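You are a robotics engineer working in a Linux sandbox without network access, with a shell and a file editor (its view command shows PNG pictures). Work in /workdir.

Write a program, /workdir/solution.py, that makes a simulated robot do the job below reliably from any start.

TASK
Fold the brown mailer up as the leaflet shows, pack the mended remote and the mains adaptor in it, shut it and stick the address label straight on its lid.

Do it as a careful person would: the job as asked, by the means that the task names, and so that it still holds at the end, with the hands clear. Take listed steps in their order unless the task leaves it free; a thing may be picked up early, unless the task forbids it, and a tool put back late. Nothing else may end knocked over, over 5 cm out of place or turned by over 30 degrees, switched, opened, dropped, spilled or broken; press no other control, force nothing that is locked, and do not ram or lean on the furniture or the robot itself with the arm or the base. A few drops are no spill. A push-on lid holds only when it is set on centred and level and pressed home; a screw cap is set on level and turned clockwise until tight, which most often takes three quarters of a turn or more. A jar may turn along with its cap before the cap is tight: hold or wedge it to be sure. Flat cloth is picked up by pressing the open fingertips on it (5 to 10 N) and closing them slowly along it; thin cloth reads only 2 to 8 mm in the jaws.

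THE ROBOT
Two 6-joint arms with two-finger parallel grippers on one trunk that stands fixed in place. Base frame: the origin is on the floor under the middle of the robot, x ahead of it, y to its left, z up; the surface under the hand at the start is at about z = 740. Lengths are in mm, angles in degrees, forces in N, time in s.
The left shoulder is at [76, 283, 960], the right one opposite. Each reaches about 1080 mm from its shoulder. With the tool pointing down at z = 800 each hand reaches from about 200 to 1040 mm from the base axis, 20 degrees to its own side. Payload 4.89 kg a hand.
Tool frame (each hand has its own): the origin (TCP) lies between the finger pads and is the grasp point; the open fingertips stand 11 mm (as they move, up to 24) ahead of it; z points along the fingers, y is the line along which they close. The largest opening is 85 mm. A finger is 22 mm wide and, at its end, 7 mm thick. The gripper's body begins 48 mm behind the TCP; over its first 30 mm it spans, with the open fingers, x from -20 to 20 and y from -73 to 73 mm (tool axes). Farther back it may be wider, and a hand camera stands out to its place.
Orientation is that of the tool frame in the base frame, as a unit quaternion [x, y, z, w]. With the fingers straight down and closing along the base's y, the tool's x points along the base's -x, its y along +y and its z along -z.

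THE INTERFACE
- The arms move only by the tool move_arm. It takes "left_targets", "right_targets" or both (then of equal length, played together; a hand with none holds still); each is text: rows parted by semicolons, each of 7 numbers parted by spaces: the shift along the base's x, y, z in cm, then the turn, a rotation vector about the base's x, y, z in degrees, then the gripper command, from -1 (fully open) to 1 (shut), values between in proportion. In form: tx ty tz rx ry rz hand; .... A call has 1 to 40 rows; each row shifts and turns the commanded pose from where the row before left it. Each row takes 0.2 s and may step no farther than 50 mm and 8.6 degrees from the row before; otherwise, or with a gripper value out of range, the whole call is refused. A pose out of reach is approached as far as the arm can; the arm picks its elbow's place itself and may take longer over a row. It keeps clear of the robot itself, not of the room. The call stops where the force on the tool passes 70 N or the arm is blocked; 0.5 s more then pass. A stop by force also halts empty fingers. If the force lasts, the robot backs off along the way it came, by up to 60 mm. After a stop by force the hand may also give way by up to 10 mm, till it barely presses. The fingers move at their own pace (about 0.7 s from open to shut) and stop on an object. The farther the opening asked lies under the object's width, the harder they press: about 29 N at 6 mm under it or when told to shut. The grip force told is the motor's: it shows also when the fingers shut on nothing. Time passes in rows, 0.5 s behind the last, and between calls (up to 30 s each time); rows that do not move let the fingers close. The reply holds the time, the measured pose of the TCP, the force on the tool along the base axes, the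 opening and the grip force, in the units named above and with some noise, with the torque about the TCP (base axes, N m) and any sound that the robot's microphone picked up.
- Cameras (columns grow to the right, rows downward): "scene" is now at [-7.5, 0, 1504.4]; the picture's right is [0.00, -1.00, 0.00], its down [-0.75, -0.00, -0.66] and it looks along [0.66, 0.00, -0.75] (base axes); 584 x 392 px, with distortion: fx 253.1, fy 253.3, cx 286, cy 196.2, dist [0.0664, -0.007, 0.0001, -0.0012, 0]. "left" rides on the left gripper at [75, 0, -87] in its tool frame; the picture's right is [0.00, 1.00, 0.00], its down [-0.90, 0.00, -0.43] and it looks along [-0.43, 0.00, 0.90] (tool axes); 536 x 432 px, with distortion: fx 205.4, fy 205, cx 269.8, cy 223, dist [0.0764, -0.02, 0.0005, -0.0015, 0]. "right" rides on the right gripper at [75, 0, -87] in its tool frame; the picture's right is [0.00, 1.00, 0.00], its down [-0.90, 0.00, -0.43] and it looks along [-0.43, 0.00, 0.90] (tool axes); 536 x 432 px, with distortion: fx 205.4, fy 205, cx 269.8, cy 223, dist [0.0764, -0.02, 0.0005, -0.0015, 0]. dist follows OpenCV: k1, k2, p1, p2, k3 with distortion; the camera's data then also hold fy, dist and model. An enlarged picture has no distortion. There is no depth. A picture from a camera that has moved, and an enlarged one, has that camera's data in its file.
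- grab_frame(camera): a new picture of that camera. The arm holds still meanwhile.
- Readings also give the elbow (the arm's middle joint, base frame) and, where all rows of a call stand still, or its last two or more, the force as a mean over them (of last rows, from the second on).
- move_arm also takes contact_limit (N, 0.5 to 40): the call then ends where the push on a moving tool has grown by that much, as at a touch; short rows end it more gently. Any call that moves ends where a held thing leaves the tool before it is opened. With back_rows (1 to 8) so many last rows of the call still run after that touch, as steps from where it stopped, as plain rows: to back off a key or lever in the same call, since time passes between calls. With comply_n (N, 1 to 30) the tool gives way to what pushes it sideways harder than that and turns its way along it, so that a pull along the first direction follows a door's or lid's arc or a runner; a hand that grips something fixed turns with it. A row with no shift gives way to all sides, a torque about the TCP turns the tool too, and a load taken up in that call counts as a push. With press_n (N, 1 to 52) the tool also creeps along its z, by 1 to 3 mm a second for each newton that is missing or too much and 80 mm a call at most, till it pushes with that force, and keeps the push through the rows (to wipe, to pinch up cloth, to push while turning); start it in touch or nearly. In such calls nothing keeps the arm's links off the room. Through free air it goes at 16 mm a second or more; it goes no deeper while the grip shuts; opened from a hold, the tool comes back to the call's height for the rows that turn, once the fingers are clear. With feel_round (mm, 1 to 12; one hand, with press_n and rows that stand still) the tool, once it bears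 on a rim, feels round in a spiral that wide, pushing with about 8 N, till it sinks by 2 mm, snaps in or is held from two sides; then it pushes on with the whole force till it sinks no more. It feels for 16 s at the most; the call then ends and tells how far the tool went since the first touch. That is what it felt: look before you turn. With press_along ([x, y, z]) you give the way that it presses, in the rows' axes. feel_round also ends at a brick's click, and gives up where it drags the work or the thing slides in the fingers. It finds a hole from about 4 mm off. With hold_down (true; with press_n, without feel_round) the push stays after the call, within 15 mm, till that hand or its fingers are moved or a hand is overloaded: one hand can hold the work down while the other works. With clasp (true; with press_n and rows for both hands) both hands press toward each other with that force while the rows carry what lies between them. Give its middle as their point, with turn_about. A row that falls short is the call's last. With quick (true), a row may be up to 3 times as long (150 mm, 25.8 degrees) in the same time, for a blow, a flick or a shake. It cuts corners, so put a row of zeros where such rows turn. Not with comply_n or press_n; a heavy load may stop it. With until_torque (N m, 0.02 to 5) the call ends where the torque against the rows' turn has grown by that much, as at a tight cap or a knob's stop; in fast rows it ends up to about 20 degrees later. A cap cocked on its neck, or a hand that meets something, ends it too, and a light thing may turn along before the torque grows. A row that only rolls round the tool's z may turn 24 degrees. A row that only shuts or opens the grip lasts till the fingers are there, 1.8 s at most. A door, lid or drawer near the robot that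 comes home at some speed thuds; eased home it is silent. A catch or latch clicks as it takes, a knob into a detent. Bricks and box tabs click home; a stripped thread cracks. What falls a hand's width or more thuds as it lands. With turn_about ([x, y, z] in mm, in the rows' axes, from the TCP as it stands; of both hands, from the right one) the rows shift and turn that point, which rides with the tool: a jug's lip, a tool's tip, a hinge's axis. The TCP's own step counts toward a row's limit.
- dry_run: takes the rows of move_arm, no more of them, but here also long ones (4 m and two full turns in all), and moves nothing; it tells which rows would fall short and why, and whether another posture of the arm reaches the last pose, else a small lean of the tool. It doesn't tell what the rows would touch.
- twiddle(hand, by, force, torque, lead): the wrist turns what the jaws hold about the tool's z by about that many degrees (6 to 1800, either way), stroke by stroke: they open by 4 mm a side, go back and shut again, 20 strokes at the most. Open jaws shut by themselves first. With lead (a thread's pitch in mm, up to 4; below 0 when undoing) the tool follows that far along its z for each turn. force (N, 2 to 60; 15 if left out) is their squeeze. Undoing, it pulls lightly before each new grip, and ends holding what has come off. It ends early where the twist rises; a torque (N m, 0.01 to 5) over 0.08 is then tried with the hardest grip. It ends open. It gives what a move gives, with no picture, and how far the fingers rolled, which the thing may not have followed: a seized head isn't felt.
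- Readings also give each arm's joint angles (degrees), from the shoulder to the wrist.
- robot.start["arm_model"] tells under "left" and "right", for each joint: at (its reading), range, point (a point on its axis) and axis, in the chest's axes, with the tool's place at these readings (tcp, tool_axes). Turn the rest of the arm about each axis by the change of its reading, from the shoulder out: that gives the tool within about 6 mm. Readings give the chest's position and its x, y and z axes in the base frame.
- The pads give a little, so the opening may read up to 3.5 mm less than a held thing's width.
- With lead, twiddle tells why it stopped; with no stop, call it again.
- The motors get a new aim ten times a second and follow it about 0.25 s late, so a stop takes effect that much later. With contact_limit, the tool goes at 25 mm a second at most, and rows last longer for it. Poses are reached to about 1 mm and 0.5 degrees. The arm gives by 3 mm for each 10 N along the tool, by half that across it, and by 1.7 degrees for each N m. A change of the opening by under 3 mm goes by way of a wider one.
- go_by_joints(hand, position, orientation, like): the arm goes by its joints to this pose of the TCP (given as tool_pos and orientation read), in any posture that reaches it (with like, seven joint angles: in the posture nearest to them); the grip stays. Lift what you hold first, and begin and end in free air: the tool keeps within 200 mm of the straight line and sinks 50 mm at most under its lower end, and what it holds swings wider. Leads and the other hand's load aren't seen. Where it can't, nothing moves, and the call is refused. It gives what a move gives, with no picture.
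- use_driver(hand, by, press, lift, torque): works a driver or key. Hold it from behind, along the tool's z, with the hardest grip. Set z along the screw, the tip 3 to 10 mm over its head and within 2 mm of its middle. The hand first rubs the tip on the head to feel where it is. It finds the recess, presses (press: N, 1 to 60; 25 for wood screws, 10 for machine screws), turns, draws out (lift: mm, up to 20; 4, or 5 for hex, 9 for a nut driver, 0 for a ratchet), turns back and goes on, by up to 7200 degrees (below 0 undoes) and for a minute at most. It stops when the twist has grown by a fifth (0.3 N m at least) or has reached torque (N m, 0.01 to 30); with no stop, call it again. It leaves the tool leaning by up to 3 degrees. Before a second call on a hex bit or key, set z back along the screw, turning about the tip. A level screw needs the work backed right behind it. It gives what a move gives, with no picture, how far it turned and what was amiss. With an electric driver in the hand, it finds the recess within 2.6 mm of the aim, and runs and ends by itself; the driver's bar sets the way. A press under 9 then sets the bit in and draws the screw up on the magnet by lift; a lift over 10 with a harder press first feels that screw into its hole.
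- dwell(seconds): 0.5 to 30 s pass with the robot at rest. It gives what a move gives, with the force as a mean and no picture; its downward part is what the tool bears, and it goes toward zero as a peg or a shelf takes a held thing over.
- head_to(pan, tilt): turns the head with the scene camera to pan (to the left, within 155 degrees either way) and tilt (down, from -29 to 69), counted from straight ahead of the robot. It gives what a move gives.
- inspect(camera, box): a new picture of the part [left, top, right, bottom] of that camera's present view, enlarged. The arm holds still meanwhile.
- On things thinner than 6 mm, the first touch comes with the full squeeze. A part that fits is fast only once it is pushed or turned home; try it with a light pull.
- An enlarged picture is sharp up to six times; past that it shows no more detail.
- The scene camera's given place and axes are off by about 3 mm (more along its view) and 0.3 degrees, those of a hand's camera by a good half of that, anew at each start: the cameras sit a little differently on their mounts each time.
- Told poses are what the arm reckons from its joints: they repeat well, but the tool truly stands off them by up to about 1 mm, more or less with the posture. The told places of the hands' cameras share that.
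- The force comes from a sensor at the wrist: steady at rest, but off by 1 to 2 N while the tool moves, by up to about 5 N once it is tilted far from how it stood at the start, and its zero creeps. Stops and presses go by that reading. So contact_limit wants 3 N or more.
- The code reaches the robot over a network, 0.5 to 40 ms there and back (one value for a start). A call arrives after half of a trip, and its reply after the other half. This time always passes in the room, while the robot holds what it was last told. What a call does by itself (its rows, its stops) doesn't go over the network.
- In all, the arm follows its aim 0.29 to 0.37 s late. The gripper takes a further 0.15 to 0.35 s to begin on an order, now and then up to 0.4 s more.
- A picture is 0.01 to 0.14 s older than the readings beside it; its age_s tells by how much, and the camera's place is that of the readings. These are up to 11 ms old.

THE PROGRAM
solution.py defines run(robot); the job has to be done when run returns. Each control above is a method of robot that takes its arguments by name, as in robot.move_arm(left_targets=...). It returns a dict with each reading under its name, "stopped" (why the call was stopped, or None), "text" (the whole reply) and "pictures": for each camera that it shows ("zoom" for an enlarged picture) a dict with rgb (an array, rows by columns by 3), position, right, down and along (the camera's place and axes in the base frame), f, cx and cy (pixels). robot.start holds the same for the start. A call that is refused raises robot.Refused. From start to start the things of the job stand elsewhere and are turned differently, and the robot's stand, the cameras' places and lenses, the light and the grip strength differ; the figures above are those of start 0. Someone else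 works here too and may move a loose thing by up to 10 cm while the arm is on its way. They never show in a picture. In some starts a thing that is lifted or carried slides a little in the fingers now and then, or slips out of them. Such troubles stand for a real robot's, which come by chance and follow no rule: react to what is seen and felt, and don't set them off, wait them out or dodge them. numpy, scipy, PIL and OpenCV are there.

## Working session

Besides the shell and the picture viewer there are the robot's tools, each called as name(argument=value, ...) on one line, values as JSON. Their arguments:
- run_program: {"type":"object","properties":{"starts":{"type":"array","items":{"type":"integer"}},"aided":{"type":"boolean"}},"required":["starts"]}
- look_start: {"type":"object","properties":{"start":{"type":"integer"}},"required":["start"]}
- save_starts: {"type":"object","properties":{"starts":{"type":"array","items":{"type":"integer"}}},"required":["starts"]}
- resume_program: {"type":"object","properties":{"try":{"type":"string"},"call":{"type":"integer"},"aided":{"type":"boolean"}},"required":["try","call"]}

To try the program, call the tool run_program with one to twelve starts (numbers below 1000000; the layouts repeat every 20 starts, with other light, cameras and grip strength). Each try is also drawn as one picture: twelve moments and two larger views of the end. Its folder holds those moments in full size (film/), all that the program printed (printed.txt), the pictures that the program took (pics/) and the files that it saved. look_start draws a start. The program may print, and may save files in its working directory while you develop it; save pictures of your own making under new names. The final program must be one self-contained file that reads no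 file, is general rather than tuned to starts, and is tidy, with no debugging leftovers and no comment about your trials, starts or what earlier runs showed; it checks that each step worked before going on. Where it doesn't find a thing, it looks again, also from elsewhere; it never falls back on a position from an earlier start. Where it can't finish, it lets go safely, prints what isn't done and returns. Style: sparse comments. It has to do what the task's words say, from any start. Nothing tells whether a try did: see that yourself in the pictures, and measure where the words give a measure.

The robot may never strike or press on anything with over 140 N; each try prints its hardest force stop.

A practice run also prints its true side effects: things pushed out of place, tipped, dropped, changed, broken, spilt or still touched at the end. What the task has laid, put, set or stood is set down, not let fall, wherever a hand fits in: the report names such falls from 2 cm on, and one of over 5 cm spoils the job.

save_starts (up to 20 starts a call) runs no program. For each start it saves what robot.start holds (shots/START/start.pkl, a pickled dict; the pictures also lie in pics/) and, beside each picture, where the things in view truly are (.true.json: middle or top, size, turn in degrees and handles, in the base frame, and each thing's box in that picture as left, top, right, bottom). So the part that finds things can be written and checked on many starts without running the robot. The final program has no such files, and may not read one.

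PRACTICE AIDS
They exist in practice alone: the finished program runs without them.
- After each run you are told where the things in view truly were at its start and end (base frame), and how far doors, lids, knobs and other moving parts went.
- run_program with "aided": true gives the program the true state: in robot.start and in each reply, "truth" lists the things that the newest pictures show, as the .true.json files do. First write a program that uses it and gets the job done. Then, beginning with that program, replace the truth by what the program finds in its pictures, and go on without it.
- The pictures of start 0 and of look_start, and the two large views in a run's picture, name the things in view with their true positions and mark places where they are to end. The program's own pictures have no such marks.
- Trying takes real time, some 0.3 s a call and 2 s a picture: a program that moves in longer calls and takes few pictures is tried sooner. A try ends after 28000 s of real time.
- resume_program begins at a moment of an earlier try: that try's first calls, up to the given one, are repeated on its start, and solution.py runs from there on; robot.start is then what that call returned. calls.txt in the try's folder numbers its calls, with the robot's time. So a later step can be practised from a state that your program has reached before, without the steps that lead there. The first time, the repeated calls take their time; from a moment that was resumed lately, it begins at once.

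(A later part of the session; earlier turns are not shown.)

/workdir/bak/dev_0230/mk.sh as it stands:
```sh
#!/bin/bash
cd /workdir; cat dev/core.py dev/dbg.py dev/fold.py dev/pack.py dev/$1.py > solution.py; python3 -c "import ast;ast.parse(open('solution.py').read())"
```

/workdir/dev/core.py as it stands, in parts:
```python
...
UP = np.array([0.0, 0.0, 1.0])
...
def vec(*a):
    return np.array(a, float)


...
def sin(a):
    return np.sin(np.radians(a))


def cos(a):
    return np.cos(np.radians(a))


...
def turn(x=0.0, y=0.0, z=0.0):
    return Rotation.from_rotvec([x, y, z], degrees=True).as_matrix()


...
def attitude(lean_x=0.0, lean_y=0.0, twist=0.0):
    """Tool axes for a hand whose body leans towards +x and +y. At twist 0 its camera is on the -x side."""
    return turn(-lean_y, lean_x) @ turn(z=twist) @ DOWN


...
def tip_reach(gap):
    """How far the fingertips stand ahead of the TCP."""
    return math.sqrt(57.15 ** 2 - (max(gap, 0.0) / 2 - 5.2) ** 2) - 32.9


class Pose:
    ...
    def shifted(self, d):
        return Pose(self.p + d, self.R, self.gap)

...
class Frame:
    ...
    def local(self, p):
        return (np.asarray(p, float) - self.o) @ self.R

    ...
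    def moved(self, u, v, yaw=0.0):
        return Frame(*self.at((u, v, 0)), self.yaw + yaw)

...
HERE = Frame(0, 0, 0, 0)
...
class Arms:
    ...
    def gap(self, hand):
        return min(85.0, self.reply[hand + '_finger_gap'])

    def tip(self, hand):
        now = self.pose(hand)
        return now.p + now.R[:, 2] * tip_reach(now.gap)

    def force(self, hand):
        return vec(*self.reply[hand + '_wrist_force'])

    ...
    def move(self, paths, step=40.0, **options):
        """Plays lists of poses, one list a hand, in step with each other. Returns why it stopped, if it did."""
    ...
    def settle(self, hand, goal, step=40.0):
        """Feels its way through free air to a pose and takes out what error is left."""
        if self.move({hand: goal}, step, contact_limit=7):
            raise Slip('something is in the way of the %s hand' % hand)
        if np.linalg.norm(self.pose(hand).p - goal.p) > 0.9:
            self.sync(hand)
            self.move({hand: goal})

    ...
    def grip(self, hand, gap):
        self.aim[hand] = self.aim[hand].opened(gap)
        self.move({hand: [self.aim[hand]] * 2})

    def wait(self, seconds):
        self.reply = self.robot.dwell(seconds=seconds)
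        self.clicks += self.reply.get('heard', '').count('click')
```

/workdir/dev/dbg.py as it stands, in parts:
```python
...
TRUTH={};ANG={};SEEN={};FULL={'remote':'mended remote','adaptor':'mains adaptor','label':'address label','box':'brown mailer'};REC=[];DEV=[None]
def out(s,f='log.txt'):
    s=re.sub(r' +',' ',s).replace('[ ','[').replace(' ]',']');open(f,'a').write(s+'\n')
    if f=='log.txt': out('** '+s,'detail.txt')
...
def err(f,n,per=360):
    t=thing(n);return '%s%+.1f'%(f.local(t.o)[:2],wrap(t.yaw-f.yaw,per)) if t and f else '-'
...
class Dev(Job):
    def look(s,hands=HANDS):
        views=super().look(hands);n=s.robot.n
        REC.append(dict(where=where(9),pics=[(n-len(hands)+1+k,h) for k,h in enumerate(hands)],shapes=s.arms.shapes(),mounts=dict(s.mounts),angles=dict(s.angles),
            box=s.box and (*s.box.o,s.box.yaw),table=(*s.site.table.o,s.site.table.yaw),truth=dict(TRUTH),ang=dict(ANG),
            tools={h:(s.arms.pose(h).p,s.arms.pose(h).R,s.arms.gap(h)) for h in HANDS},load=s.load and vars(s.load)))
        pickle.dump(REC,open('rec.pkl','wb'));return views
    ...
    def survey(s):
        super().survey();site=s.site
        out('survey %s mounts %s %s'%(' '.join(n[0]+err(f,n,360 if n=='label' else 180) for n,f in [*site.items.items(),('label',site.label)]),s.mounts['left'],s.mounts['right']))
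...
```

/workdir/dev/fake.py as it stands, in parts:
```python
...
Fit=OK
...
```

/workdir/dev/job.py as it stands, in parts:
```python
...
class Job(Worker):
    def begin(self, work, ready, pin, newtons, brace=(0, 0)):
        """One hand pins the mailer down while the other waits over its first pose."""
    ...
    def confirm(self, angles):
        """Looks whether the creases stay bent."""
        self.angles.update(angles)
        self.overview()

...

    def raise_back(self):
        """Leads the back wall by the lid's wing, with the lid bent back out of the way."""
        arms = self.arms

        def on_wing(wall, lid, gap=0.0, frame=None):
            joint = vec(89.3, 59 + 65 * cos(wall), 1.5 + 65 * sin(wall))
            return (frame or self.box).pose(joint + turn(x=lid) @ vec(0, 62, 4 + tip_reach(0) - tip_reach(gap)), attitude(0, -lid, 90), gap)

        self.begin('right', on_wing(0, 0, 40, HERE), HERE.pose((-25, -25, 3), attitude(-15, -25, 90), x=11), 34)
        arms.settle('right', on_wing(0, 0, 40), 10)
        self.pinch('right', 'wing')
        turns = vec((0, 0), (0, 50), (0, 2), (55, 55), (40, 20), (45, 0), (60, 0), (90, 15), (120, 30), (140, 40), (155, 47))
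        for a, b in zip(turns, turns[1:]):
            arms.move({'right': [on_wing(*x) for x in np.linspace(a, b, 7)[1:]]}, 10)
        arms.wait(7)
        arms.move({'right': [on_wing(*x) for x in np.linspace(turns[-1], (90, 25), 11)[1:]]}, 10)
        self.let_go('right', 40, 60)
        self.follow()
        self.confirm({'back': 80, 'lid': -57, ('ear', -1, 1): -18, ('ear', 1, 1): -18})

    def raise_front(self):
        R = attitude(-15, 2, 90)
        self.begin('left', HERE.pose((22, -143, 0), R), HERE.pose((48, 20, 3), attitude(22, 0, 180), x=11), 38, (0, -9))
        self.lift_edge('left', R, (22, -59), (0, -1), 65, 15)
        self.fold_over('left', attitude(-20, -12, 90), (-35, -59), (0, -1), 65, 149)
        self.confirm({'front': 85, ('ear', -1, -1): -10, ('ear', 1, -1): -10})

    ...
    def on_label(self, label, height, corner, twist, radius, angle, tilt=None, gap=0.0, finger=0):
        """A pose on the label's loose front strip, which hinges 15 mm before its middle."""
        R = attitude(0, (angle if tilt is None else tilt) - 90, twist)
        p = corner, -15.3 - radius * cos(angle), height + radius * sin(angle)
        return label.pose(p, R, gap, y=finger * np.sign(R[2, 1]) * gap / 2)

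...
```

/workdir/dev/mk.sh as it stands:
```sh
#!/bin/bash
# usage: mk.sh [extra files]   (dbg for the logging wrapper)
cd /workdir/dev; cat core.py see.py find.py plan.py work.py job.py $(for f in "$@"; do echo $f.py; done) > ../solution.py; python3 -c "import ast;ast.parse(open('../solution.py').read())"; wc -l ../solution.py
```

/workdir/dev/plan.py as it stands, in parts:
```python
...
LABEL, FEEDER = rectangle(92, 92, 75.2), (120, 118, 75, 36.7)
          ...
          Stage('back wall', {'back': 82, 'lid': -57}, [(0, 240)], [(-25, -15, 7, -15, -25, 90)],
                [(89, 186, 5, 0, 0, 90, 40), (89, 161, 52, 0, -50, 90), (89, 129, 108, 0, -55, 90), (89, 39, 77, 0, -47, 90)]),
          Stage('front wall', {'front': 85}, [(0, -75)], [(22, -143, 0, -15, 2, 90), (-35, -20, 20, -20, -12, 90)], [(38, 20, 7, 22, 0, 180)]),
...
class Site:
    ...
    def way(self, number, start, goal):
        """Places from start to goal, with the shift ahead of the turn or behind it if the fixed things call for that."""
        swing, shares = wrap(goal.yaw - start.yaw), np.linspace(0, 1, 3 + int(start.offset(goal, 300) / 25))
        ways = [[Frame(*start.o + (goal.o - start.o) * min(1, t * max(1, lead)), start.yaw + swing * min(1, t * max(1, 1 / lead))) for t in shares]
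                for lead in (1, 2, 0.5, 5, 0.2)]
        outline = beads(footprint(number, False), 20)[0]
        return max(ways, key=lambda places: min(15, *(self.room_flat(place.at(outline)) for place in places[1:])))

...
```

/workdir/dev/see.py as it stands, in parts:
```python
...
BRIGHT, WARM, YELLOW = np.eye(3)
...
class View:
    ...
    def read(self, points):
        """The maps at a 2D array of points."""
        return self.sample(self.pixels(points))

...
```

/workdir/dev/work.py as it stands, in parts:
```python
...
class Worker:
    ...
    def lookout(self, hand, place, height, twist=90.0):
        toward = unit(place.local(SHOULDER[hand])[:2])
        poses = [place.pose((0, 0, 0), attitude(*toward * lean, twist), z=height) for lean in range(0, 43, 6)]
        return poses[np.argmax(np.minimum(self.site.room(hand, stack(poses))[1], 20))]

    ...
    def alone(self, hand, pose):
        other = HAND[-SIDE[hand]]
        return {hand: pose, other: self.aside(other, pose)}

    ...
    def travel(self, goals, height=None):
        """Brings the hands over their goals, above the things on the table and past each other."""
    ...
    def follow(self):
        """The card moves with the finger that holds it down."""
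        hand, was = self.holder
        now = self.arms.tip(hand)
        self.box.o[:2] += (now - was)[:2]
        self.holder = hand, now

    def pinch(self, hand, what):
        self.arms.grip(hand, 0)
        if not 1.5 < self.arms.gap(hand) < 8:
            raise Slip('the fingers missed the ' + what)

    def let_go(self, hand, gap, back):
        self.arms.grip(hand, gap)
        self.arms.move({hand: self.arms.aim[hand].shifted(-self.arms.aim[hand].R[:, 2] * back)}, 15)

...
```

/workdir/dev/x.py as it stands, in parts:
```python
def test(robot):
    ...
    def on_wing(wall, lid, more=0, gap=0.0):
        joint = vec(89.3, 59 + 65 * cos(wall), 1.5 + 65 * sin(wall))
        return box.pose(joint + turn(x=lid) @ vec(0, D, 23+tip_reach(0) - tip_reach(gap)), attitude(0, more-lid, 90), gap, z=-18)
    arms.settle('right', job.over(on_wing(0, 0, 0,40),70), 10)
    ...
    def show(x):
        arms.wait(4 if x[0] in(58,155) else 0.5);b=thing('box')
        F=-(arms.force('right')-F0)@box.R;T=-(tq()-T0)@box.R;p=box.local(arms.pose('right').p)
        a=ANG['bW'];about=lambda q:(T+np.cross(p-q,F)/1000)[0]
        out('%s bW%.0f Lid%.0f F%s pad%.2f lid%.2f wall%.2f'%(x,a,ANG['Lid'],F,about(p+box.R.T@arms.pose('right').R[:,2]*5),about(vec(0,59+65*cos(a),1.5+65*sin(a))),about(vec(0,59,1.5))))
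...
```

resume_program(try="049_start7", call=170, aided=true)

```text
start 7: the program ran to its end; ended at 356 s after 36 calls; force stops 0; side effects: px mailer is still touched; picture: runs/052_start7/film.png
truly, at the start (base frame, mm): brown mailer middle [525.0, 72.0, 741.0], turned -73.0 degrees; mended remote middle [320.0, 217.0, 748.0], turned -74.0 degrees; brown mailer inside top [529.0, 73.0, 743.0], turned -73.0 degrees; mains adaptor middle [587.0, 349.0, 751.0], turned -79.0 degrees; address label middle [752.0, -268.0, 815.0], turned -44.0 degrees; brown mailer right inner wall middle [584.0, -124.0, 741.0], turned to 0.0 degrees (shut 90.0, open 0.0); brown mailer right wall top middle [574.0, -91.0, 741.0], turned to 0.0 degrees (shut 90.0, open 0.0); brown mailer right outer wall middle [563.0, -56.0, 741.0], turned to -0.0 degrees (shut 90.0, open 0.0); brown mailer right front ear middle [474.0, -73.0, 741.0], turned to -0.0 degrees (shut 90.0, open 0.0); brown mailer right back ear middle [647.0, -21.0, 741.0], turned to 0.0 degrees (shut 90.0, open 0.0); brown mailer left lid wing middle [667.0, 233.0, 741.0], turned to 0.0 degrees (shut 90.0, open 0.0); brown mailer left back ear middle [576.0, 216.0, 741.0], turned to 0.0 degrees (shut 90.0, open 0.0); brown mailer front wall middle [438.0, 45.0, 741.0], turned to 0.0 degrees (shut 90.0, open 0.0); brown mailer back wall middle [613.0, 98.0, 741.0], turned to -0.0 degrees (shut 90.0, open 0.0); brown mailer right lid wing middle [732.0, 15.0, 741.0], turned to 0.0 degrees (shut 90.0, open 0.0); label feeder middle [778.0, -241.0, 777.0], turned -44.0 degrees
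truly, at the end (base frame, mm): brown mailer middle [523.0, 60.0, 741.0], turned -66.0 degrees; mended remote middle [594.0, 462.0, 748.0], turned 91.0 degrees; brown mailer inside top [527.0, 62.0, 743.0], turned -66.0 degrees; mains adaptor middle [587.0, 349.0, 751.0], turned -79.0 degrees; address label middle [752.0, -268.0, 815.0], turned -44.0 degrees; brown mailer front wall middle [440.0, 23.0, 742.0], turned to 0.1 degrees (shut 90.0, open 0.0); brown mailer right lid wing middle [666.0, 27.0, 839.0], turned to 90.2 degrees (shut 90.0, open 0.0); brown mailer left outer wall middle [468.0, 182.0, 742.0], turned to 0.1 degrees (shut 90.0, open 0.0); brown mailer left front ear middle [390.0, 136.0, 742.0], turned to 0.0 degrees (shut 90.0, open 0.0); brown mailer back wall middle [602.0, 96.0, 759.0], turned to 32.8 degrees (shut 90.0, open 0.0); brown mailer tuck flap middle [661.0, 123.0, 907.0], turned to 47.1 degrees (shut 90.0, open 0.0); brown mailer lid middle [649.0, 117.0, 829.0], turned to 32.0 degrees (shut 90.0, open 0.0); brown mailer left wall top middle [453.0, 215.0, 742.0], turned to 0.7 degrees (shut 90.0, open 0.0); brown mailer left back ear middle [550.0, 208.0, 758.0], turned to 0.2 degrees (shut 90.0, open 0.0); brown mailer right back ear middle [652.0, -17.0, 758.0], turned to 0.2 degrees (shut 90.0, open 0.0); brown mailer right outer wall middle [578.0, -61.0, 742.0], turned to 0.2 degrees (shut 90.0, open 0.0)
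truly, parts that move: brown mailer right inner wall turns from 90 (shut) to 0 (open) degrees: 0 at the start, 0 to 0 on the way, 0 at the end; brown mailer right wall top turns from 90 (shut) to 0 (open) degrees: 0 at the start, 0 to 0.4 on the way, 0.4 at the end; brown mailer right outer wall turns from 90 (shut) to 0 (open) degrees: -0 at the start, -0 to 0.2 on the way, 0.2 at the end; brown mailer right front ear turns from 90 (shut) to 0 (open) degrees: -0 at the start, -0 to -0 on the way, 0 at the end; brown mailer right back ear turns from 90 (shut) to 0 (open) degrees: 0 at the start, 0 to 0.2 on the way, 0.2 at the end; brown mailer left lid wing turns from 90 (shut) to 0 (open) degrees: 0 at the start, 0 to 94.7 on the way, 94.6 at the end; brown mailer left back ear turns from 90 (shut) to 0 (open) degrees: 0 at the start, 0 to 0.2 on the way, 0.2 at the end; brown mailer front wall turns from 90 (shut) to 0 (open) degrees: 0 at the start, 0 to 0.1 on the way, 0.1 at the end
```

```bash
cd /workdir/runs; cat $(ls -d 05* | tail -1)/log.txt | cut -c1-200 | head -40
```

```text
[30. 30. 0.] bW29 Lid2 F[1.1 0.1 2.5] pad0.12 lid0.20 wall0.35
[58. 58. 0.] bW57 Lid1 F[0.5 -2.6 0.3] pad0.41 lid0.56 wall0.72
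[30. 24. 0.] bW30 Lid-5 F[0.6 1.4 0.5] pad0.10 lid0.06 wall0.05
[16. 4. 2.] bW16 Lid-13 F[-0.2 0.5 1.6] pad-0.23 lid-0.16 wall-0.07
[14. -4. 4.] bW12 Lid-14 F[1.3 -2.1 2.5] pad-0.32 lid-0.13 wall0.06
[24. -10. 6.] bW15 Lid-14 F[-1. -7.4 1.4] pad-0.21 lid0.06 wall0.27
[36. -13. 6.] bW20 Lid-14 F[-3.7 -11.5 -0.3] pad-0.36 lid-0.03 wall0.20
[48. -10. 6.] bW28 Lid-14 F[-5.4 -15. -3.4] pad-0.43 lid-0.04 wall0.21
[60. -5. 6.] bW36 Lid-14 F[-6.7 -17.5 -6.4] pad-0.45 lid0.05 wall0.38
[90. 15. 6.] bW52 Lid1 F[-5.2 -15.1 -16.9] pad-0.46 lid0.25 wall0.35
[120. 30. 4.] bW56 Lid39 F[-3.8 -8.5 -15.1] pad-0.30 lid0.65 wall0.56
[140. 40. 2.] bW64 Lid54 F[-3. -8. -17.] pad-0.55 lid0.64 wall0.62
[155. 47. 0.] bW67 Lid63 F[-4.9 -7.7 -20.3] pad-0.60 lid0.89 wall0.84
[90. 25. 0.] bW41 Lid33 F[3. 5.1 4.7] pad0.51 lid0.12 wall0.13
(0, 0) bW33 Lid32 F[0.8 -0.8 -1.8] pad0.19 lid0.37 wall0.30
```

```bash
cd /workdir/dev; python3 - <<'E'
s=open('x.py').read()
s=s.replace("more-lid","22+more-lid").replace("0, D, 23+tip_reach(0) - tip_reach(gap))","0, D, 26)").replace("z=-18)","z=tip_reach(0) - tip_reach(gap)-18)")
s=s.replace("x[0] in(58,155)","x[0] in(80,155) or x[1]==82")
import re
s=re.sub(r"turns=vec.*","turns=vec((0,0,0),(0,40,0),(0,82,0),(0,40,0),(0,5,0),(40,42,0),(80,80,0),(50,45,0),(36,20,0),(34,5,0),(40,0,0),(50,0,0),(60,0,0),(90,15,0),(120,30,0),(140,40,0),(155,47,0),(90,25,0))",s)
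open('x.py','w').write(s)
E
./mk.sh dbg res x
```

```text
1552 ../solution.py
```

resume_program(try="049_start7", call=170, aided=true)

```text
start 7: the program ran to its end; ended at 372 s after 42 calls; force stops 0; side effects: px mailer is still touched; picture: runs/053_start7/film.png
truly, at the start (base frame, mm): brown mailer middle [525.0, 72.0, 741.0], turned -73.0 degrees; mended remote middle [320.0, 217.0, 748.0], turned -74.0 degrees; brown mailer inside top [529.0, 73.0, 743.0], turned -73.0 degrees; mains adaptor middle [587.0, 349.0, 751.0], turned -79.0 degrees; address label middle [752.0, -268.0, 815.0], turned -44.0 degrees; brown mailer right inner wall middle [584.0, -124.0, 741.0], turned to 0.0 degrees (shut 90.0, open 0.0); brown mailer right wall top middle [574.0, -91.0, 741.0], turned to 0.0 degrees (shut 90.0, open 0.0); brown mailer right outer wall middle [563.0, -56.0, 741.0], turned to -0.0 degrees (shut 90.0, open 0.0); brown mailer right front ear middle [474.0, -73.0, 741.0], turned to -0.0 degrees (shut 90.0, open 0.0); brown mailer right back ear middle [647.0, -21.0, 741.0], turned to 0.0 degrees (shut 90.0, open 0.0); brown mailer left lid wing middle [667.0, 233.0, 741.0], turned to 0.0 degrees (shut 90.0, open 0.0); brown mailer left back ear middle [576.0, 216.0, 741.0], turned to 0.0 degrees (shut 90.0, open 0.0); brown mailer front wall middle [438.0, 45.0, 741.0], turned to 0.0 degrees (shut 90.0, open 0.0); brown mailer back wall middle [613.0, 98.0, 741.0], turned to -0.0 degrees (shut 90.0, open 0.0); brown mailer right lid wing middle [732.0, 15.0, 741.0], turned to 0.0 degrees (shut 90.0, open 0.0); label feeder middle [778.0, -241.0, 777.0], turned -44.0 degrees
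truly, at the end (base frame, mm): brown mailer middle [524.0, 59.0, 741.0], turned -66.0 degrees; mended remote middle [594.0, 462.0, 748.0], turned 91.0 degrees; brown mailer inside top [527.0, 61.0, 743.0], turned -66.0 degrees; mains adaptor middle [587.0, 349.0, 751.0], turned -79.0 degrees; address label middle [752.0, -268.0, 815.0], turned -44.0 degrees; brown mailer front wall middle [440.0, 22.0, 742.0], turned to 0.1 degrees (shut 90.0, open 0.0); brown mailer right lid wing middle [672.0, 28.0, 843.0], turned to 90.0 degrees (shut 90.0, open 0.0); brown mailer back wall middle [584.0, 86.0, 773.0], turned to 77.2 degrees (shut 90.0, open 0.0); brown mailer left outer wall middle [469.0, 181.0, 741.0], turned to 0.0 degrees (shut 90.0, open 0.0); brown mailer left front ear middle [391.0, 136.0, 742.0], turned to 0.0 degrees (shut 90.0, open 0.0); brown mailer left back ear middle [540.0, 201.0, 770.0], turned to -15.8 degrees (shut 90.0, open 0.0); brown mailer lid middle [641.0, 112.0, 820.0], turned to -62.0 degrees (shut 90.0, open 0.0); brown mailer left wall top middle [455.0, 214.0, 742.0], turned to 0.6 degrees (shut 90.0, open 0.0); brown mailer tuck flap middle [702.0, 139.0, 862.0], turned to 52.2 degrees (shut 90.0, open 0.0); brown mailer right back ear middle [640.0, -23.0, 770.0], turned to -15.8 degrees (shut 90.0, open 0.0); brown mailer right outer wall middle [578.0, -63.0, 742.0], turned to 0.0 degrees (shut 90.0, open 0.0)
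truly, parts that move: brown mailer right inner wall turns from 90 (shut) to 0 (open) degrees: 0 at the start, 0 to 0 on the way, 0 at the end; brown mailer right wall top turns from 90 (shut) to 0 (open) degrees: 0 at the start, 0 to 0.4 on the way, 0.3 at the end; brown mailer right outer wall turns from 90 (shut) to 0 (open) degrees: -0 at the start, -0 to 0.1 on the way, 0 at the end; brown mailer right front ear turns from 90 (shut) to 0 (open) degrees: -0 at the start, -0 to -0 on the way, 0 at the end; brown mailer right back ear turns from 90 (shut) to 0 (open) degrees: 0 at the start, -36.1 to 0.2 on the way, -15.8 at the end; brown mailer left lid wing turns from 90 (shut) to 0 (open) degrees: 0 at the start, 0 to 94.7 on the way, 94.7 at the end; brown mailer left back ear turns from 90 (shut) to 0 (open) degrees: 0 at the start, -36.1 to 0.2 on the way, -15.8 at the end; brown mailer front wall turns from 90 (shut) to 0 (open) degrees: 0 at the start, 0 to 0.1 on the way, 0.1 at the end
```

```bash
cd /workdir/runs; cat $(ls -d 05* | tail -1)/log.txt | cut -c1-200 | head -40
```

```text
[0. 40. 0.] bW4 Lid32 F[1.1 -8.4 -4.7] pad-0.11 lid0.21 wall-0.05
[0. 82. 0.] bW2 Lid77 F[0.3 -8.8 -7.4] pad0.14 lid0.78 wall0.32
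[0. 40. 0.] bW-0 Lid38 F[-1.8 0.4 -2.6] pad0.01 lid-0.07 wall-0.24
[0. 5. 0.] bW-0 Lid4 F[-3.8 2.1 -1.8] pad0.05 lid-0.11 wall-0.23
[40. 42. 0.] bW36 Lid7 F[1. -2. 2.4] pad-0.19 lid-0.03 wall0.17
[80. 80. 0.] bW76 Lid6 F[1. -4.4 -0.7] pad0.22 lid0.49 wall0.76
[50. 45. 0.] bW47 Lid-0 F[2.3 1.5 1.3] pad-0.07 lid-0.14 wall-0.15
[36. 20. 0.] bW33 Lid-12 F[0.9 2.3 1.1] pad-0.08 lid-0.14 wall-0.16
[34. 5. 0.] bW31 Lid-24 F[-0.1 -0.4 0.] pad-0.23 lid-0.22 wall-0.20
[40. 0. 0.] bW37 Lid-35 F[0.6 -2.8 0.2] pad-0.36 lid-0.27 wall-0.15
[50. 0. 0.] bW46 Lid-44 F[1.1 -4.3 1.6] pad-0.24 lid-0.02 wall0.25
[60. 0. 0.] bW56 Lid-53 F[-0.1 -4.3 1.] pad-0.40 lid-0.21 wall0.06
[90. 15. 0.] bW86 Lid-68 F[0.4 -5.5 -4.9] pad-0.22 lid-0.19 wall0.15
[120. 30. 0.] bW115 Lid-83 F[0.4 -2.6 -10.1] pad0.03 lid-0.14 wall0.29
[140. 40. 0.] bW136 Lid-95 F[1.4 -0.3 -11.2] pad0.06 lid-0.17 wall0.37
[155. 47. 0.] bW149 Lid-102 F[1.7 -0.9 -15.5] pad0.09 lid-0.10 wall0.79
[90. 25. 0.] bW88 Lid-63 F[-2.2 0.2 -1.5] pad-0.17 lid-0.24 wall-0.26
(0, 0) bW77 Lid-62 F[0.3 -0. -1.] pad-0.07 lid-0.09 wall-0.10
```

```bash
cd /workdir/dev; python3 - <<'E'
s=open('job.py').read()
a=s.index("    def raise_back(self):");b=s.index("    def raise_front(self):")
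s=s[:a]+'''    def raise_back(self):
        """Leads the back wall by the lid's wing. Both creases are softened first, so that the lid can be bent back out of the way."""
        arms = self.arms

        def on_wing(wall, lid, gap=0.0, frame=None):
            pads = vec(89.3, 59 + 65 * cos(wall), 1.5 + 65 * sin(wall)) + turn(x=lid) @ vec(0, 55, 26)
            return (frame or self.box).pose(pads, attitude(0, 22 - lid, 90), gap, z=tip_reach(0) - tip_reach(gap) - 18)

        self.begin('right', on_wing(0, 0, 40, HERE), HERE.pose((-25, -25, 3), attitude(-15, -25, 90), x=11), 34)
        arms.settle('right', on_wing(0, 0, 40), 10)
        self.pinch('right', 'wing')
        for seconds, *turns in ((3, (0, 0), (0, 82)), (3, (0, 82), (0, 5), (80, 80)),
                                (7, (80, 80), (50, 45), (36, 20), (34, 5), (40, 0), (60, 0), (90, 15), (120, 30), (140, 40), (158, 48)),
                                (0.5, (158, 48), (90, 25))):
            legs = [np.linspace(a, b, 2 + int(math.dist(a, b) / 6))[1:] for a, b in zip(turns, turns[1:])]
            arms.move({'right': [on_wing(*x) for x in np.vstack(legs)]}, 10)
            arms.wait(seconds)
        self.let_go('right', 40, 60)
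        self.follow()
        self.confirm({'back': 80, 'lid': -60, ('ear', -1, 1): -18, ('ear', 1, 1): -18})

'''+s[b:]
open('job.py','w').write(s)
s=open('plan.py').read()
s=s.replace("[(89, 186, 5, 0, 0, 90, 40), (89, 161, 52, 0, -50, 90), (89, 129, 108, 0, -55, 90), (89, 39, 77, 0, -47, 90)]","[(89, 172, 10, 0, 22, 90, 40), (89, 122, 50, 0, -60, 90), (89, 70, 114, 0, -58, 90), (89, 23, 68, 0, -26, 90)]")
open('plan.py','w').write(s)
E
cat > x.py <<'E'

def test(robot):
    job=Job(robot);arms=job.arms;job.survey();site=job.site;self=job
    self.travel(self.alone('right', self.lookout('right', site.label.moved(0, -20), 190)), 190)
    label=Fit(self.look(['right']), site.label, [LABEL], [0], BRIGHT, (7, 4, 3)).frame
    out('label err '+err(label,'label'))
    corner,twist,top=-33,0,90
    at = lambda *args: self.on_label(label, 75.2, corner, twist, *args)
    self.travel({'right': at(45, -12, 35, 22, -1)}, 130)
    for pose in (at(45, -12, 35, 22, -1), at(21, -18, 35, 22, -1), at(20, 35, 35, 22)):
        arms.settle('right', pose, 5)
    arms.grip('right', 0)
    arms.move({'right': [at(20, a) for a in np.linspace(35, top, 12)]}, 4)
    def show(x):
        t=TRUTH[FULL['label']];out('%s tip%s F%s g%.1f lab%s z%s feeder%s'%(x,label.local(arms.tip('right')),arms.force('right')@label.R,arms.gap('right'),label.local(t['centre']),t['foot_top_z'],TRUTH['label feeder']['centre']))
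    show(0)
    for up in (2,4,6,8,10,13,16,20,25,30,40,50,70,100):
        arms.move({'right': at(20, top).shifted(UP * up)}, 2);show(up)
        if arms.force('right')[2]<-17: break
    job.look()
E
./mk.sh dbg res x; (timeout 500 python3 fake.py 0 3 7 9 12 > /tmp/fake.txt 2>&1 &)
```

```text
1551 ../solution.py
```

run_program(starts=[0,7], aided=true)

```text
start 0: the program ran to its end; ended at 64 s after 37 calls; force stops 0; side effects: px label is still touched; picture: runs/054_start0/film.png
truly, at the start (base frame, mm): brown mailer middle [606.0, 53.0, 741.0], turned -104.0 degrees; mended remote middle [622.0, 327.0, 748.0], turned -84.0 degrees; brown mailer inside top [610.0, 52.0, 743.0], turned -104.0 degrees; mains adaptor middle [760.0, 282.0, 751.0], turned -24.0 degrees; address label middle [665.0, -315.0, 815.0], turned -101.0 degrees; brown mailer right inner wall middle [556.0, -146.0, 741.0], turned to 0.0 degrees (shut 90.0, open 0.0); brown mailer right wall top middle [565.0, -111.0, 741.0], turned to 0.0 degrees (shut 90.0, open 0.0); brown mailer right outer wall middle [573.0, -77.0, 741.0], turned to -0.0 degrees (shut 90.0, open 0.0); brown mailer right back ear middle [663.0, -89.0, 741.0], turned to 0.0 degrees (shut 90.0, open 0.0); label feeder middle [701.0, -322.0, 777.0], turned -101.0 degrees; brown mailer right front ear middle [488.0, -45.0, 741.0], turned to -0.0 degrees (shut 90.0, open 0.0); brown mailer right lid wing middle [755.0, -101.0, 741.0], turned to 0.0 degrees (shut 90.0, open 0.0); brown mailer left front ear middle [548.0, 195.0, 741.0], turned to -0.0 degrees (shut 90.0, open 0.0); brown mailer left inner wall middle [655.0, 252.0, 741.0], turned to 0.0 degrees (shut 90.0, open 0.0);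 brown mailer back wall middle [695.0, 31.0, 741.0], turned to -0.0 degrees (shut 90.0, open 0.0); brown mailer left wall top middle [647.0, 217.0, 741.0], turned to 0.0 degrees (shut 90.0, open 0.0)
truly, at the end (base frame, mm): brown mailer middle [606.0, 53.0, 741.0], turned -104.0 degrees; mended remote middle [622.0, 327.0, 748.0], turned -84.0 degrees; brown mailer inside top [610.0, 52.0, 743.0], turned -104.0 degrees; mains adaptor middle [760.0, 282.0, 751.0], turned -24.0 degrees; address label middle [651.0, -311.0, 900.0], turned -100.0 degrees; label feeder middle [701.0, -322.0, 777.0], turned -101.0 degrees; brown mailer right inner wall middle [556.0, -146.0, 741.0], turned to 0.0 degrees (shut 90.0, open 0.0); brown mailer right back ear middle [663.0, -89.0, 741.0], turned to 0.0 degrees (shut 90.0, open 0.0); brown mailer right wall top middle [565.0, -111.0, 741.0], turned to 0.0 degrees (shut 90.0, open 0.0); mast saddle middle [605.0, -480.0, 748.0], turned 0.0 degrees; brown mailer right lid wing middle [755.0, -101.0, 741.0], turned to 0.0 degrees (shut 90.0, open 0.0); brown mailer right outer wall middle [573.0, -77.0, 741.0], turned to -0.0 degrees (shut 90.0, open 0.0); mast strap middle [755.0, -480.0, 747.0], turned 0.0 degrees; leaflet middle [955.0, -329.0, 882.0], turned -93.0 degrees; folded dipole middle [685.0, -545.0, 758.0], turned -90.0 degrees; brown mailer right front ear middle [488.0, -45.0, 741.0], turned to -0.0 degrees (shut 90.0, open 0.0)
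truly, parts that move: brown mailer right inner wall turns from 90 (shut) to 0 (open) degrees: 0 at the start, 0 to 0 on the way, 0 at the end; brown mailer right wall top turns from 90 (shut) to 0 (open) degrees: 0 at the start, 0 to 0 on the way, 0 at the end; brown mailer right outer wall turns from 90 (shut) to 0 (open) degrees: -0 at the start, -0 to -0 on the way, -0 at the end; brown mailer right back ear turns from 90 (shut) to 0 (open) degrees: 0 at the start, 0 to 0 on the way, 0 at the end; brown mailer right front ear turns from 90 (shut) to 0 (open) degrees: -0 at the start, -0 to -0 on the way, -0 at the end; brown mailer right lid wing turns from 90 (shut) to 0 (open) degrees: 0 at the start, 0 to 0 on the way, 0 at the end; brown mailer left front ear turns from 90 (shut) to 0 (open) degrees: -0 at the start, -0 to -0 on the way, -0 at the end; brown mailer left inner wall turns from 90 (shut) to 0 (open) degrees: 0 at the start, 0 to 0 on the way, 0 at the end

start 7: the program ran to its end; ended at 64 s after 38 calls; force stops 0; side effects: px label is still touched; picture: runs/054_start7/film.png
truly, at the start (base frame, mm): brown mailer middle [525.0, 72.0, 741.0], turned -73.0 degrees; mended remote middle [320.0, 217.0, 748.0], turned -74.0 degrees; brown mailer inside top [529.0, 73.0, 743.0], turned -73.0 degrees; mains adaptor middle [587.0, 349.0, 751.0], turned -79.0 degrees; address label middle [752.0, -268.0, 815.0], turned -44.0 degrees; brown mailer right inner wall middle [584.0, -124.0, 741.0], turned to 0.0 degrees (shut 90.0, open 0.0); brown mailer right wall top middle [574.0, -91.0, 741.0], turned to 0.0 degrees (shut 90.0, open 0.0); brown mailer right outer wall middle [563.0, -56.0, 741.0], turned to -0.0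 degrees (shut 90.0, open 0.0); brown mailer right front ear middle [474.0, -73.0, 741.0], turned to -0.0 degrees (shut 90.0, open 0.0); brown mailer right back ear middle [647.0, -21.0, 741.0], turned to 0.0 degrees (shut 90.0, open 0.0); brown mailer left lid wing middle [667.0, 233.0, 741.0], turned to 0.0 degrees (shut 90.0, open 0.0); brown mailer left back ear middle [576.0, 216.0, 741.0], turned to 0.0 degrees (shut 90.0, open 0.0); brown mailer front wall middle [438.0, 45.0, 741.0], turned to 0.0 degrees (shut 90.0, open 0.0); brown mailer back wall middle [613.0, 98.0, 741.0], turned to -0.0 degrees (shut 90.0, open 0.0); brown mailer right lid wing middle [732.0, 15.0, 741.0], turned to 0.0 degrees (shut 90.0, open 0.0); label feeder middle [778.0, -241.0, 777.0], turned -44.0 degrees
truly, at the end (base frame, mm): brown mailer middle [525.0, 72.0, 741.0], turned -73.0 degrees; mended remote middle [320.0, 217.0, 748.0], turned -74.0 degrees; brown mailer inside top [529.0, 73.0, 743.0], turned -73.0 degrees; mains adaptor middle [587.0, 349.0, 751.0], turned -79.0 degrees; address label middle [740.0, -278.0, 898.0], turned -44.0 degrees; label feeder middle [776.0, -241.0, 777.0], turned -45.0 degrees; brown mailer right inner wall middle [584.0, -124.0, 741.0], turned to 0.0 degrees (shut 90.0, open 0.0); mast saddle middle [909.0, -336.0, 748.0], turned 45.0 degrees; brown mailer right wall top middle [574.0, -91.0, 741.0], turned to 0.0 degrees (shut 90.0, open 0.0); brown mailer right back ear middle [647.0, -21.0, 741.0], turned to 0.0 degrees (shut 90.0, open 0.0); brown mailer right outer wall middle [563.0, -56.0, 741.0], turned to -0.0 degrees (shut 90.0, open 0.0); brown mailer right lid wing middle [732.0, 15.0, 741.0], turned to 0.0 degrees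 (shut 90.0, open 0.0); folded dipole middle [1011.0, -325.0, 758.0], turned -45.0 degrees; mast strap middle [1015.0, -230.0, 747.0], turned 45.0 degrees; brown mailer right front ear middle [474.0, -73.0, 741.0], turned to -0.0 degrees (shut 90.0, open 0.0); brown mailer left inner wall middle [466.0, 268.0, 741.0], turned to 0.0 degrees (shut 90.0, open 0.0)
truly, parts that move: brown mailer right inner wall turns from 90 (shut) to 0 (open) degrees: 0 at the start, 0 to 0 on the way, 0 at the end; brown mailer right wall top turns from 90 (shut) to 0 (open) degrees: 0 at the start, 0 to 0 on the way, 0 at the end; brown mailer right outer wall turns from 90 (shut) to 0 (open) degrees: -0 at the start, -0 to -0 on the way, -0 at the end; brown mailer right front ear turns from 90 (shut) to 0 (open) degrees: -0 at the start, -0 to -0 on the way, -0 at the end; brown mailer right back ear turns from 90 (shut) to 0 (open) degrees: 0 at the start, 0 to 0 on the way, 0 at the end; brown mailer left lid wing turns from 90 (shut) to 0 (open) degrees: 0 at the start, 0 to 0 on the way, 0 at the end; brown mailer left back ear turns from 90 (shut) to 0 (open) degrees: 0 at the start, 0 to 0 on the way, 0 at the end; brown mailer front wall turns from 90 (shut) to 0 (open) degrees: 0 at the start, 0 to 0 on the way, 0 at the end
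```

```bash
cd /workdir/runs; for d in 054*; do cat $d/log.txt | cut -c1-200 | head -24; done; cat /tmp/fake.txt | cut -c1-400
```

```text
survey/survey #9 t11 [0.3 -1.]+1.0>[0.1 0.7]-0.2 0.99/1017
survey r[0.1 1.2]+0.1 a[1.1 1.2]-0.2 l[1.3 -1.1]-0.4 mounts [1.3 1.1 -1.4 0. 0.1 -0.2] [1.3 0.6 4.4 -0. 0.2 -0.1]
label err [1.6 -0.7]-0.6
0 tip[-33.6 -15.8 95.4] F[1.1 -1.2 -2.4] g0.5 lab[4.5 -0.1 90.] z[814.0, 846.0] feeder[701.0, -322.0, 777.0]
2 tip[-33.6 -15.9 95.4] F[0.6 -0.3 -6.3] g0.5 lab[4.5 -0.1 90.] z[814.0, 846.0] feeder[701.0, -322.0, 777.0]
4 tip[-33.2 -15.4 96.4] F[0.4 -0.7 -11.2] g0.5 lab[4.4 0.8 91.] z[815.0, 847.0] feeder[702.0, -322.0, 778.0]
6 tip[-33.4 -14.2 98.3] F[0.5 1.1 -12.2] g0.5 lab[4.2 1.8 93.] z[816.0, 849.0] feeder[702.0, -322.0, 779.0]
8 tip[-32.6 -14.7 99.9] F[2.9 -7.9 -0.2] g0.5 lab[4.5 -0.1 93.] z[815.0, 851.0] feeder[701.0, -322.0, 778.0]
10 tip[-33.6 -14.8 106.3] F[-0.2 -0.4 0.1] g0.5 lab[3.4 0.7 96.] z[815.0, 857.0] feeder[701.0, -322.0, 777.0]
13 tip[-33.4 -14.9 108.9] F[0.2 -0.1 0.] g0.5 lab[3.4 0.7 98.] z[815.0, 860.0] feeder[701.0, -322.0, 777.0]
16 tip[-33.6 -14.7 112.1] F[-0.5 -0.1 0.2] g0.5 lab[3.4 0.7 99.] z[815.0, 863.0] feeder[701.0, -322.0, 777.0]
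20 tip[-33.5 -14.6 116.4] F[-0.2 0.1 0.3] g0.5 lab[3.4 0.7 101.] z[815.0, 868.0] feeder[701.0, -322.0, 777.0]
25 tip[-33.5 -14.9 120.7] F[-0.2 -0. 0.2] g0.5 lab[2.4 0.5 103.] z[815.0, 872.0] feeder[701.0, -322.0, 777.0]
30 tip[-33.5 -14.8 126.2] F[0. -0.2 -0.5] g0.5 lab[2.6 -0.5 106.] z[815.0, 877.0] feeder[701.0, -322.0, 777.0]
40 tip[-33.2 -15.1 135.8] F[-0.5 -0.5 -0.3] g0.5 lab[1.8 -1.7 111.] z[815.0, 887.0] feeder[701.0, -322.0, 777.0]
50 tip[-33.2 -15. 145.8] F[-0.2 -0.4 -0.4] g0.5 lab[1.3 -4.8 116.] z[815.0, 897.0] feeder[701.0, -322.0, 777.0]
 JUMP #33 test/see address label [661.0, -314.0, 856.0]->[651.0, -311.0, 870.0] yaw -99.0->-101.0
70 tip[-33.3 -15. 166.1] F[-0.9 -0.2 -0.5] g0.5 lab[0.2 -15.2 130.] z[822.0, 917.0] feeder[701.0, -322.0, 777.0]
 JUMP #34 test/see address label [651.0, -311.0, 870.0]->[650.0, -311.0, 900.0] yaw -101.0->-100.0
100 tip[-33.1 -15.3 196.] F[-0.4 -0.6 -0.1] g0.5 lab[0.4 -16.2 160.] z[852.0, 947.0] feeder[701.0, -322.0, 777.0]
survey/survey #9 t10 [-0.9 -0.9]+1.5>[-0.9 0.1]+0.2 0.97/1009
survey r[1.8 0.7]+0.1 a[1.5 -1.]-0.2 l[1.2 -1.4]+0.1 mounts [0.6 0.7 0.7 0.1 -0. 0.] [0.4 1.5 -0.2 -0. 0.3 -0.]
label err [1.2 -0.1]+0.2
0 tip[-32.9 -15.4 94.8] F[3.8 -1. -0.1] g0.3 lab[0.5 0.7 90.] z[814.0, 846.0] feeder[778.0, -241.0, 777.0]
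2 tip[-32.9 -15.5 94.7] F[3.5 -0.8 -3.6] g0.3 lab[0.5 0.7 90.] z[814.0, 846.0] feeder[778.0, -241.0, 777.0]
4 tip[-32.9 -15.6 94.8] F[4.7 0. -8.1] g0.3 lab[0.5 0.7 90.] z[814.0, 846.0] feeder[778.0, -241.0, 777.0]
6 tip[-33.4 -15.5 95.3] F[5. 0.8 -11.3] g0.3 lab[-0.2 -0. 91.] z[814.0, 847.0] feeder[777.0, -241.0, 778.0]
8 tip[-33.5 -15.5 96.4] F[4.4 3.3 -12.9] g0.8 lab[0.5 0.7 92.] z[815.0, 848.0] feeder[777.0, -241.0, 778.0]
10 tip[-33.6 -14.6 99.] F[4. 4.4 -13.9] g0.8 lab[-0.2 1.4 93.] z[816.0, 850.0] feeder[777.0, -240.0, 779.0]
13 tip[-33.9 -15.1 107.7] F[-0.2 -0.1 0.] g0.3 lab[-0.9 0.7 97.] z[815.0, 858.0] feeder[776.0, -241.0, 777.0]
16 tip[-33.5 -15.5 110.8] F[0.3 -0.3 -0.7] g0.3 lab[-0.9 0.7 98.] z[815.0, 862.0] feeder[776.0, -241.0, 777.0]
20 tip[-33.7 -15.5 115.] F[0.7 -0.7 0.] g0.3 lab[-0.2 -0. 100.] z[815.0, 866.0] feeder[776.0, -241.0, 777.0]
25 tip[-33.5 -15.5 120.] F[0.1 -0.1 -0.3] g0.3 lab[-0.2 -0. 103.] z[815.0, 871.0] feeder[776.0, -241.0, 777.0]
30 tip[-33.7 -15.7 125.6] F[0.1 -0.2 -0.9] g0.3 lab[-0.9 -0.7 106.] z[815.0, 876.0] feeder[776.0, -241.0, 777.0]
40 tip[-33.3 -15.5 134.8] F[0.4 0.3 -0.8] g0.3 lab[-1. -2.1 110.] z[815.0, 886.0] feeder[776.0, -241.0, 777.0]
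50 tip[-33.4 -15.3 144.9] F[0.1 0.1 -0.1] g0.3 lab[-0.3 -4.3 115.] z[815.0, 896.0] feeder[776.0, -241.0, 777.0]
 JUMP #34 test/see address label [748.0, -270.0, 855.0]->[741.0, -278.0, 869.0] yaw -43.0->-44.0
70 tip[-33.1 -15.3 164.6] F[0.5 -0.5 0.4] g0.3 lab[0.3 -14.9 129.] z[822.0, 915.0] feeder[776.0, -241.0, 777.0]
 JUMP #35 test/see address label [741.0, -278.0, 869.0]->[740.0, -278.0, 899.0] yaw -44.0->-44.0
100 tip[-33. -15.4 194.8] F[0.4 0.1 -0.5] g0.3 lab[-0.4 -15.6 159.] z[852.0, 945.0] feeder[776.0, -241.0, 777.0]
0 t822 p0 p0 d0 {}
3 t932 p0 p0 d0 d3 d5 d7 {}
7 t844 p0 p0 d0 d1 {'stick_label/let_go:R': -10, 'press_label/travel/rise:R': -9}
9 t932 p0 p0 d0 d3 d5 d7 {'overview/travel/rise:L': 0, 'pack/overview/travel:L': 2}
```

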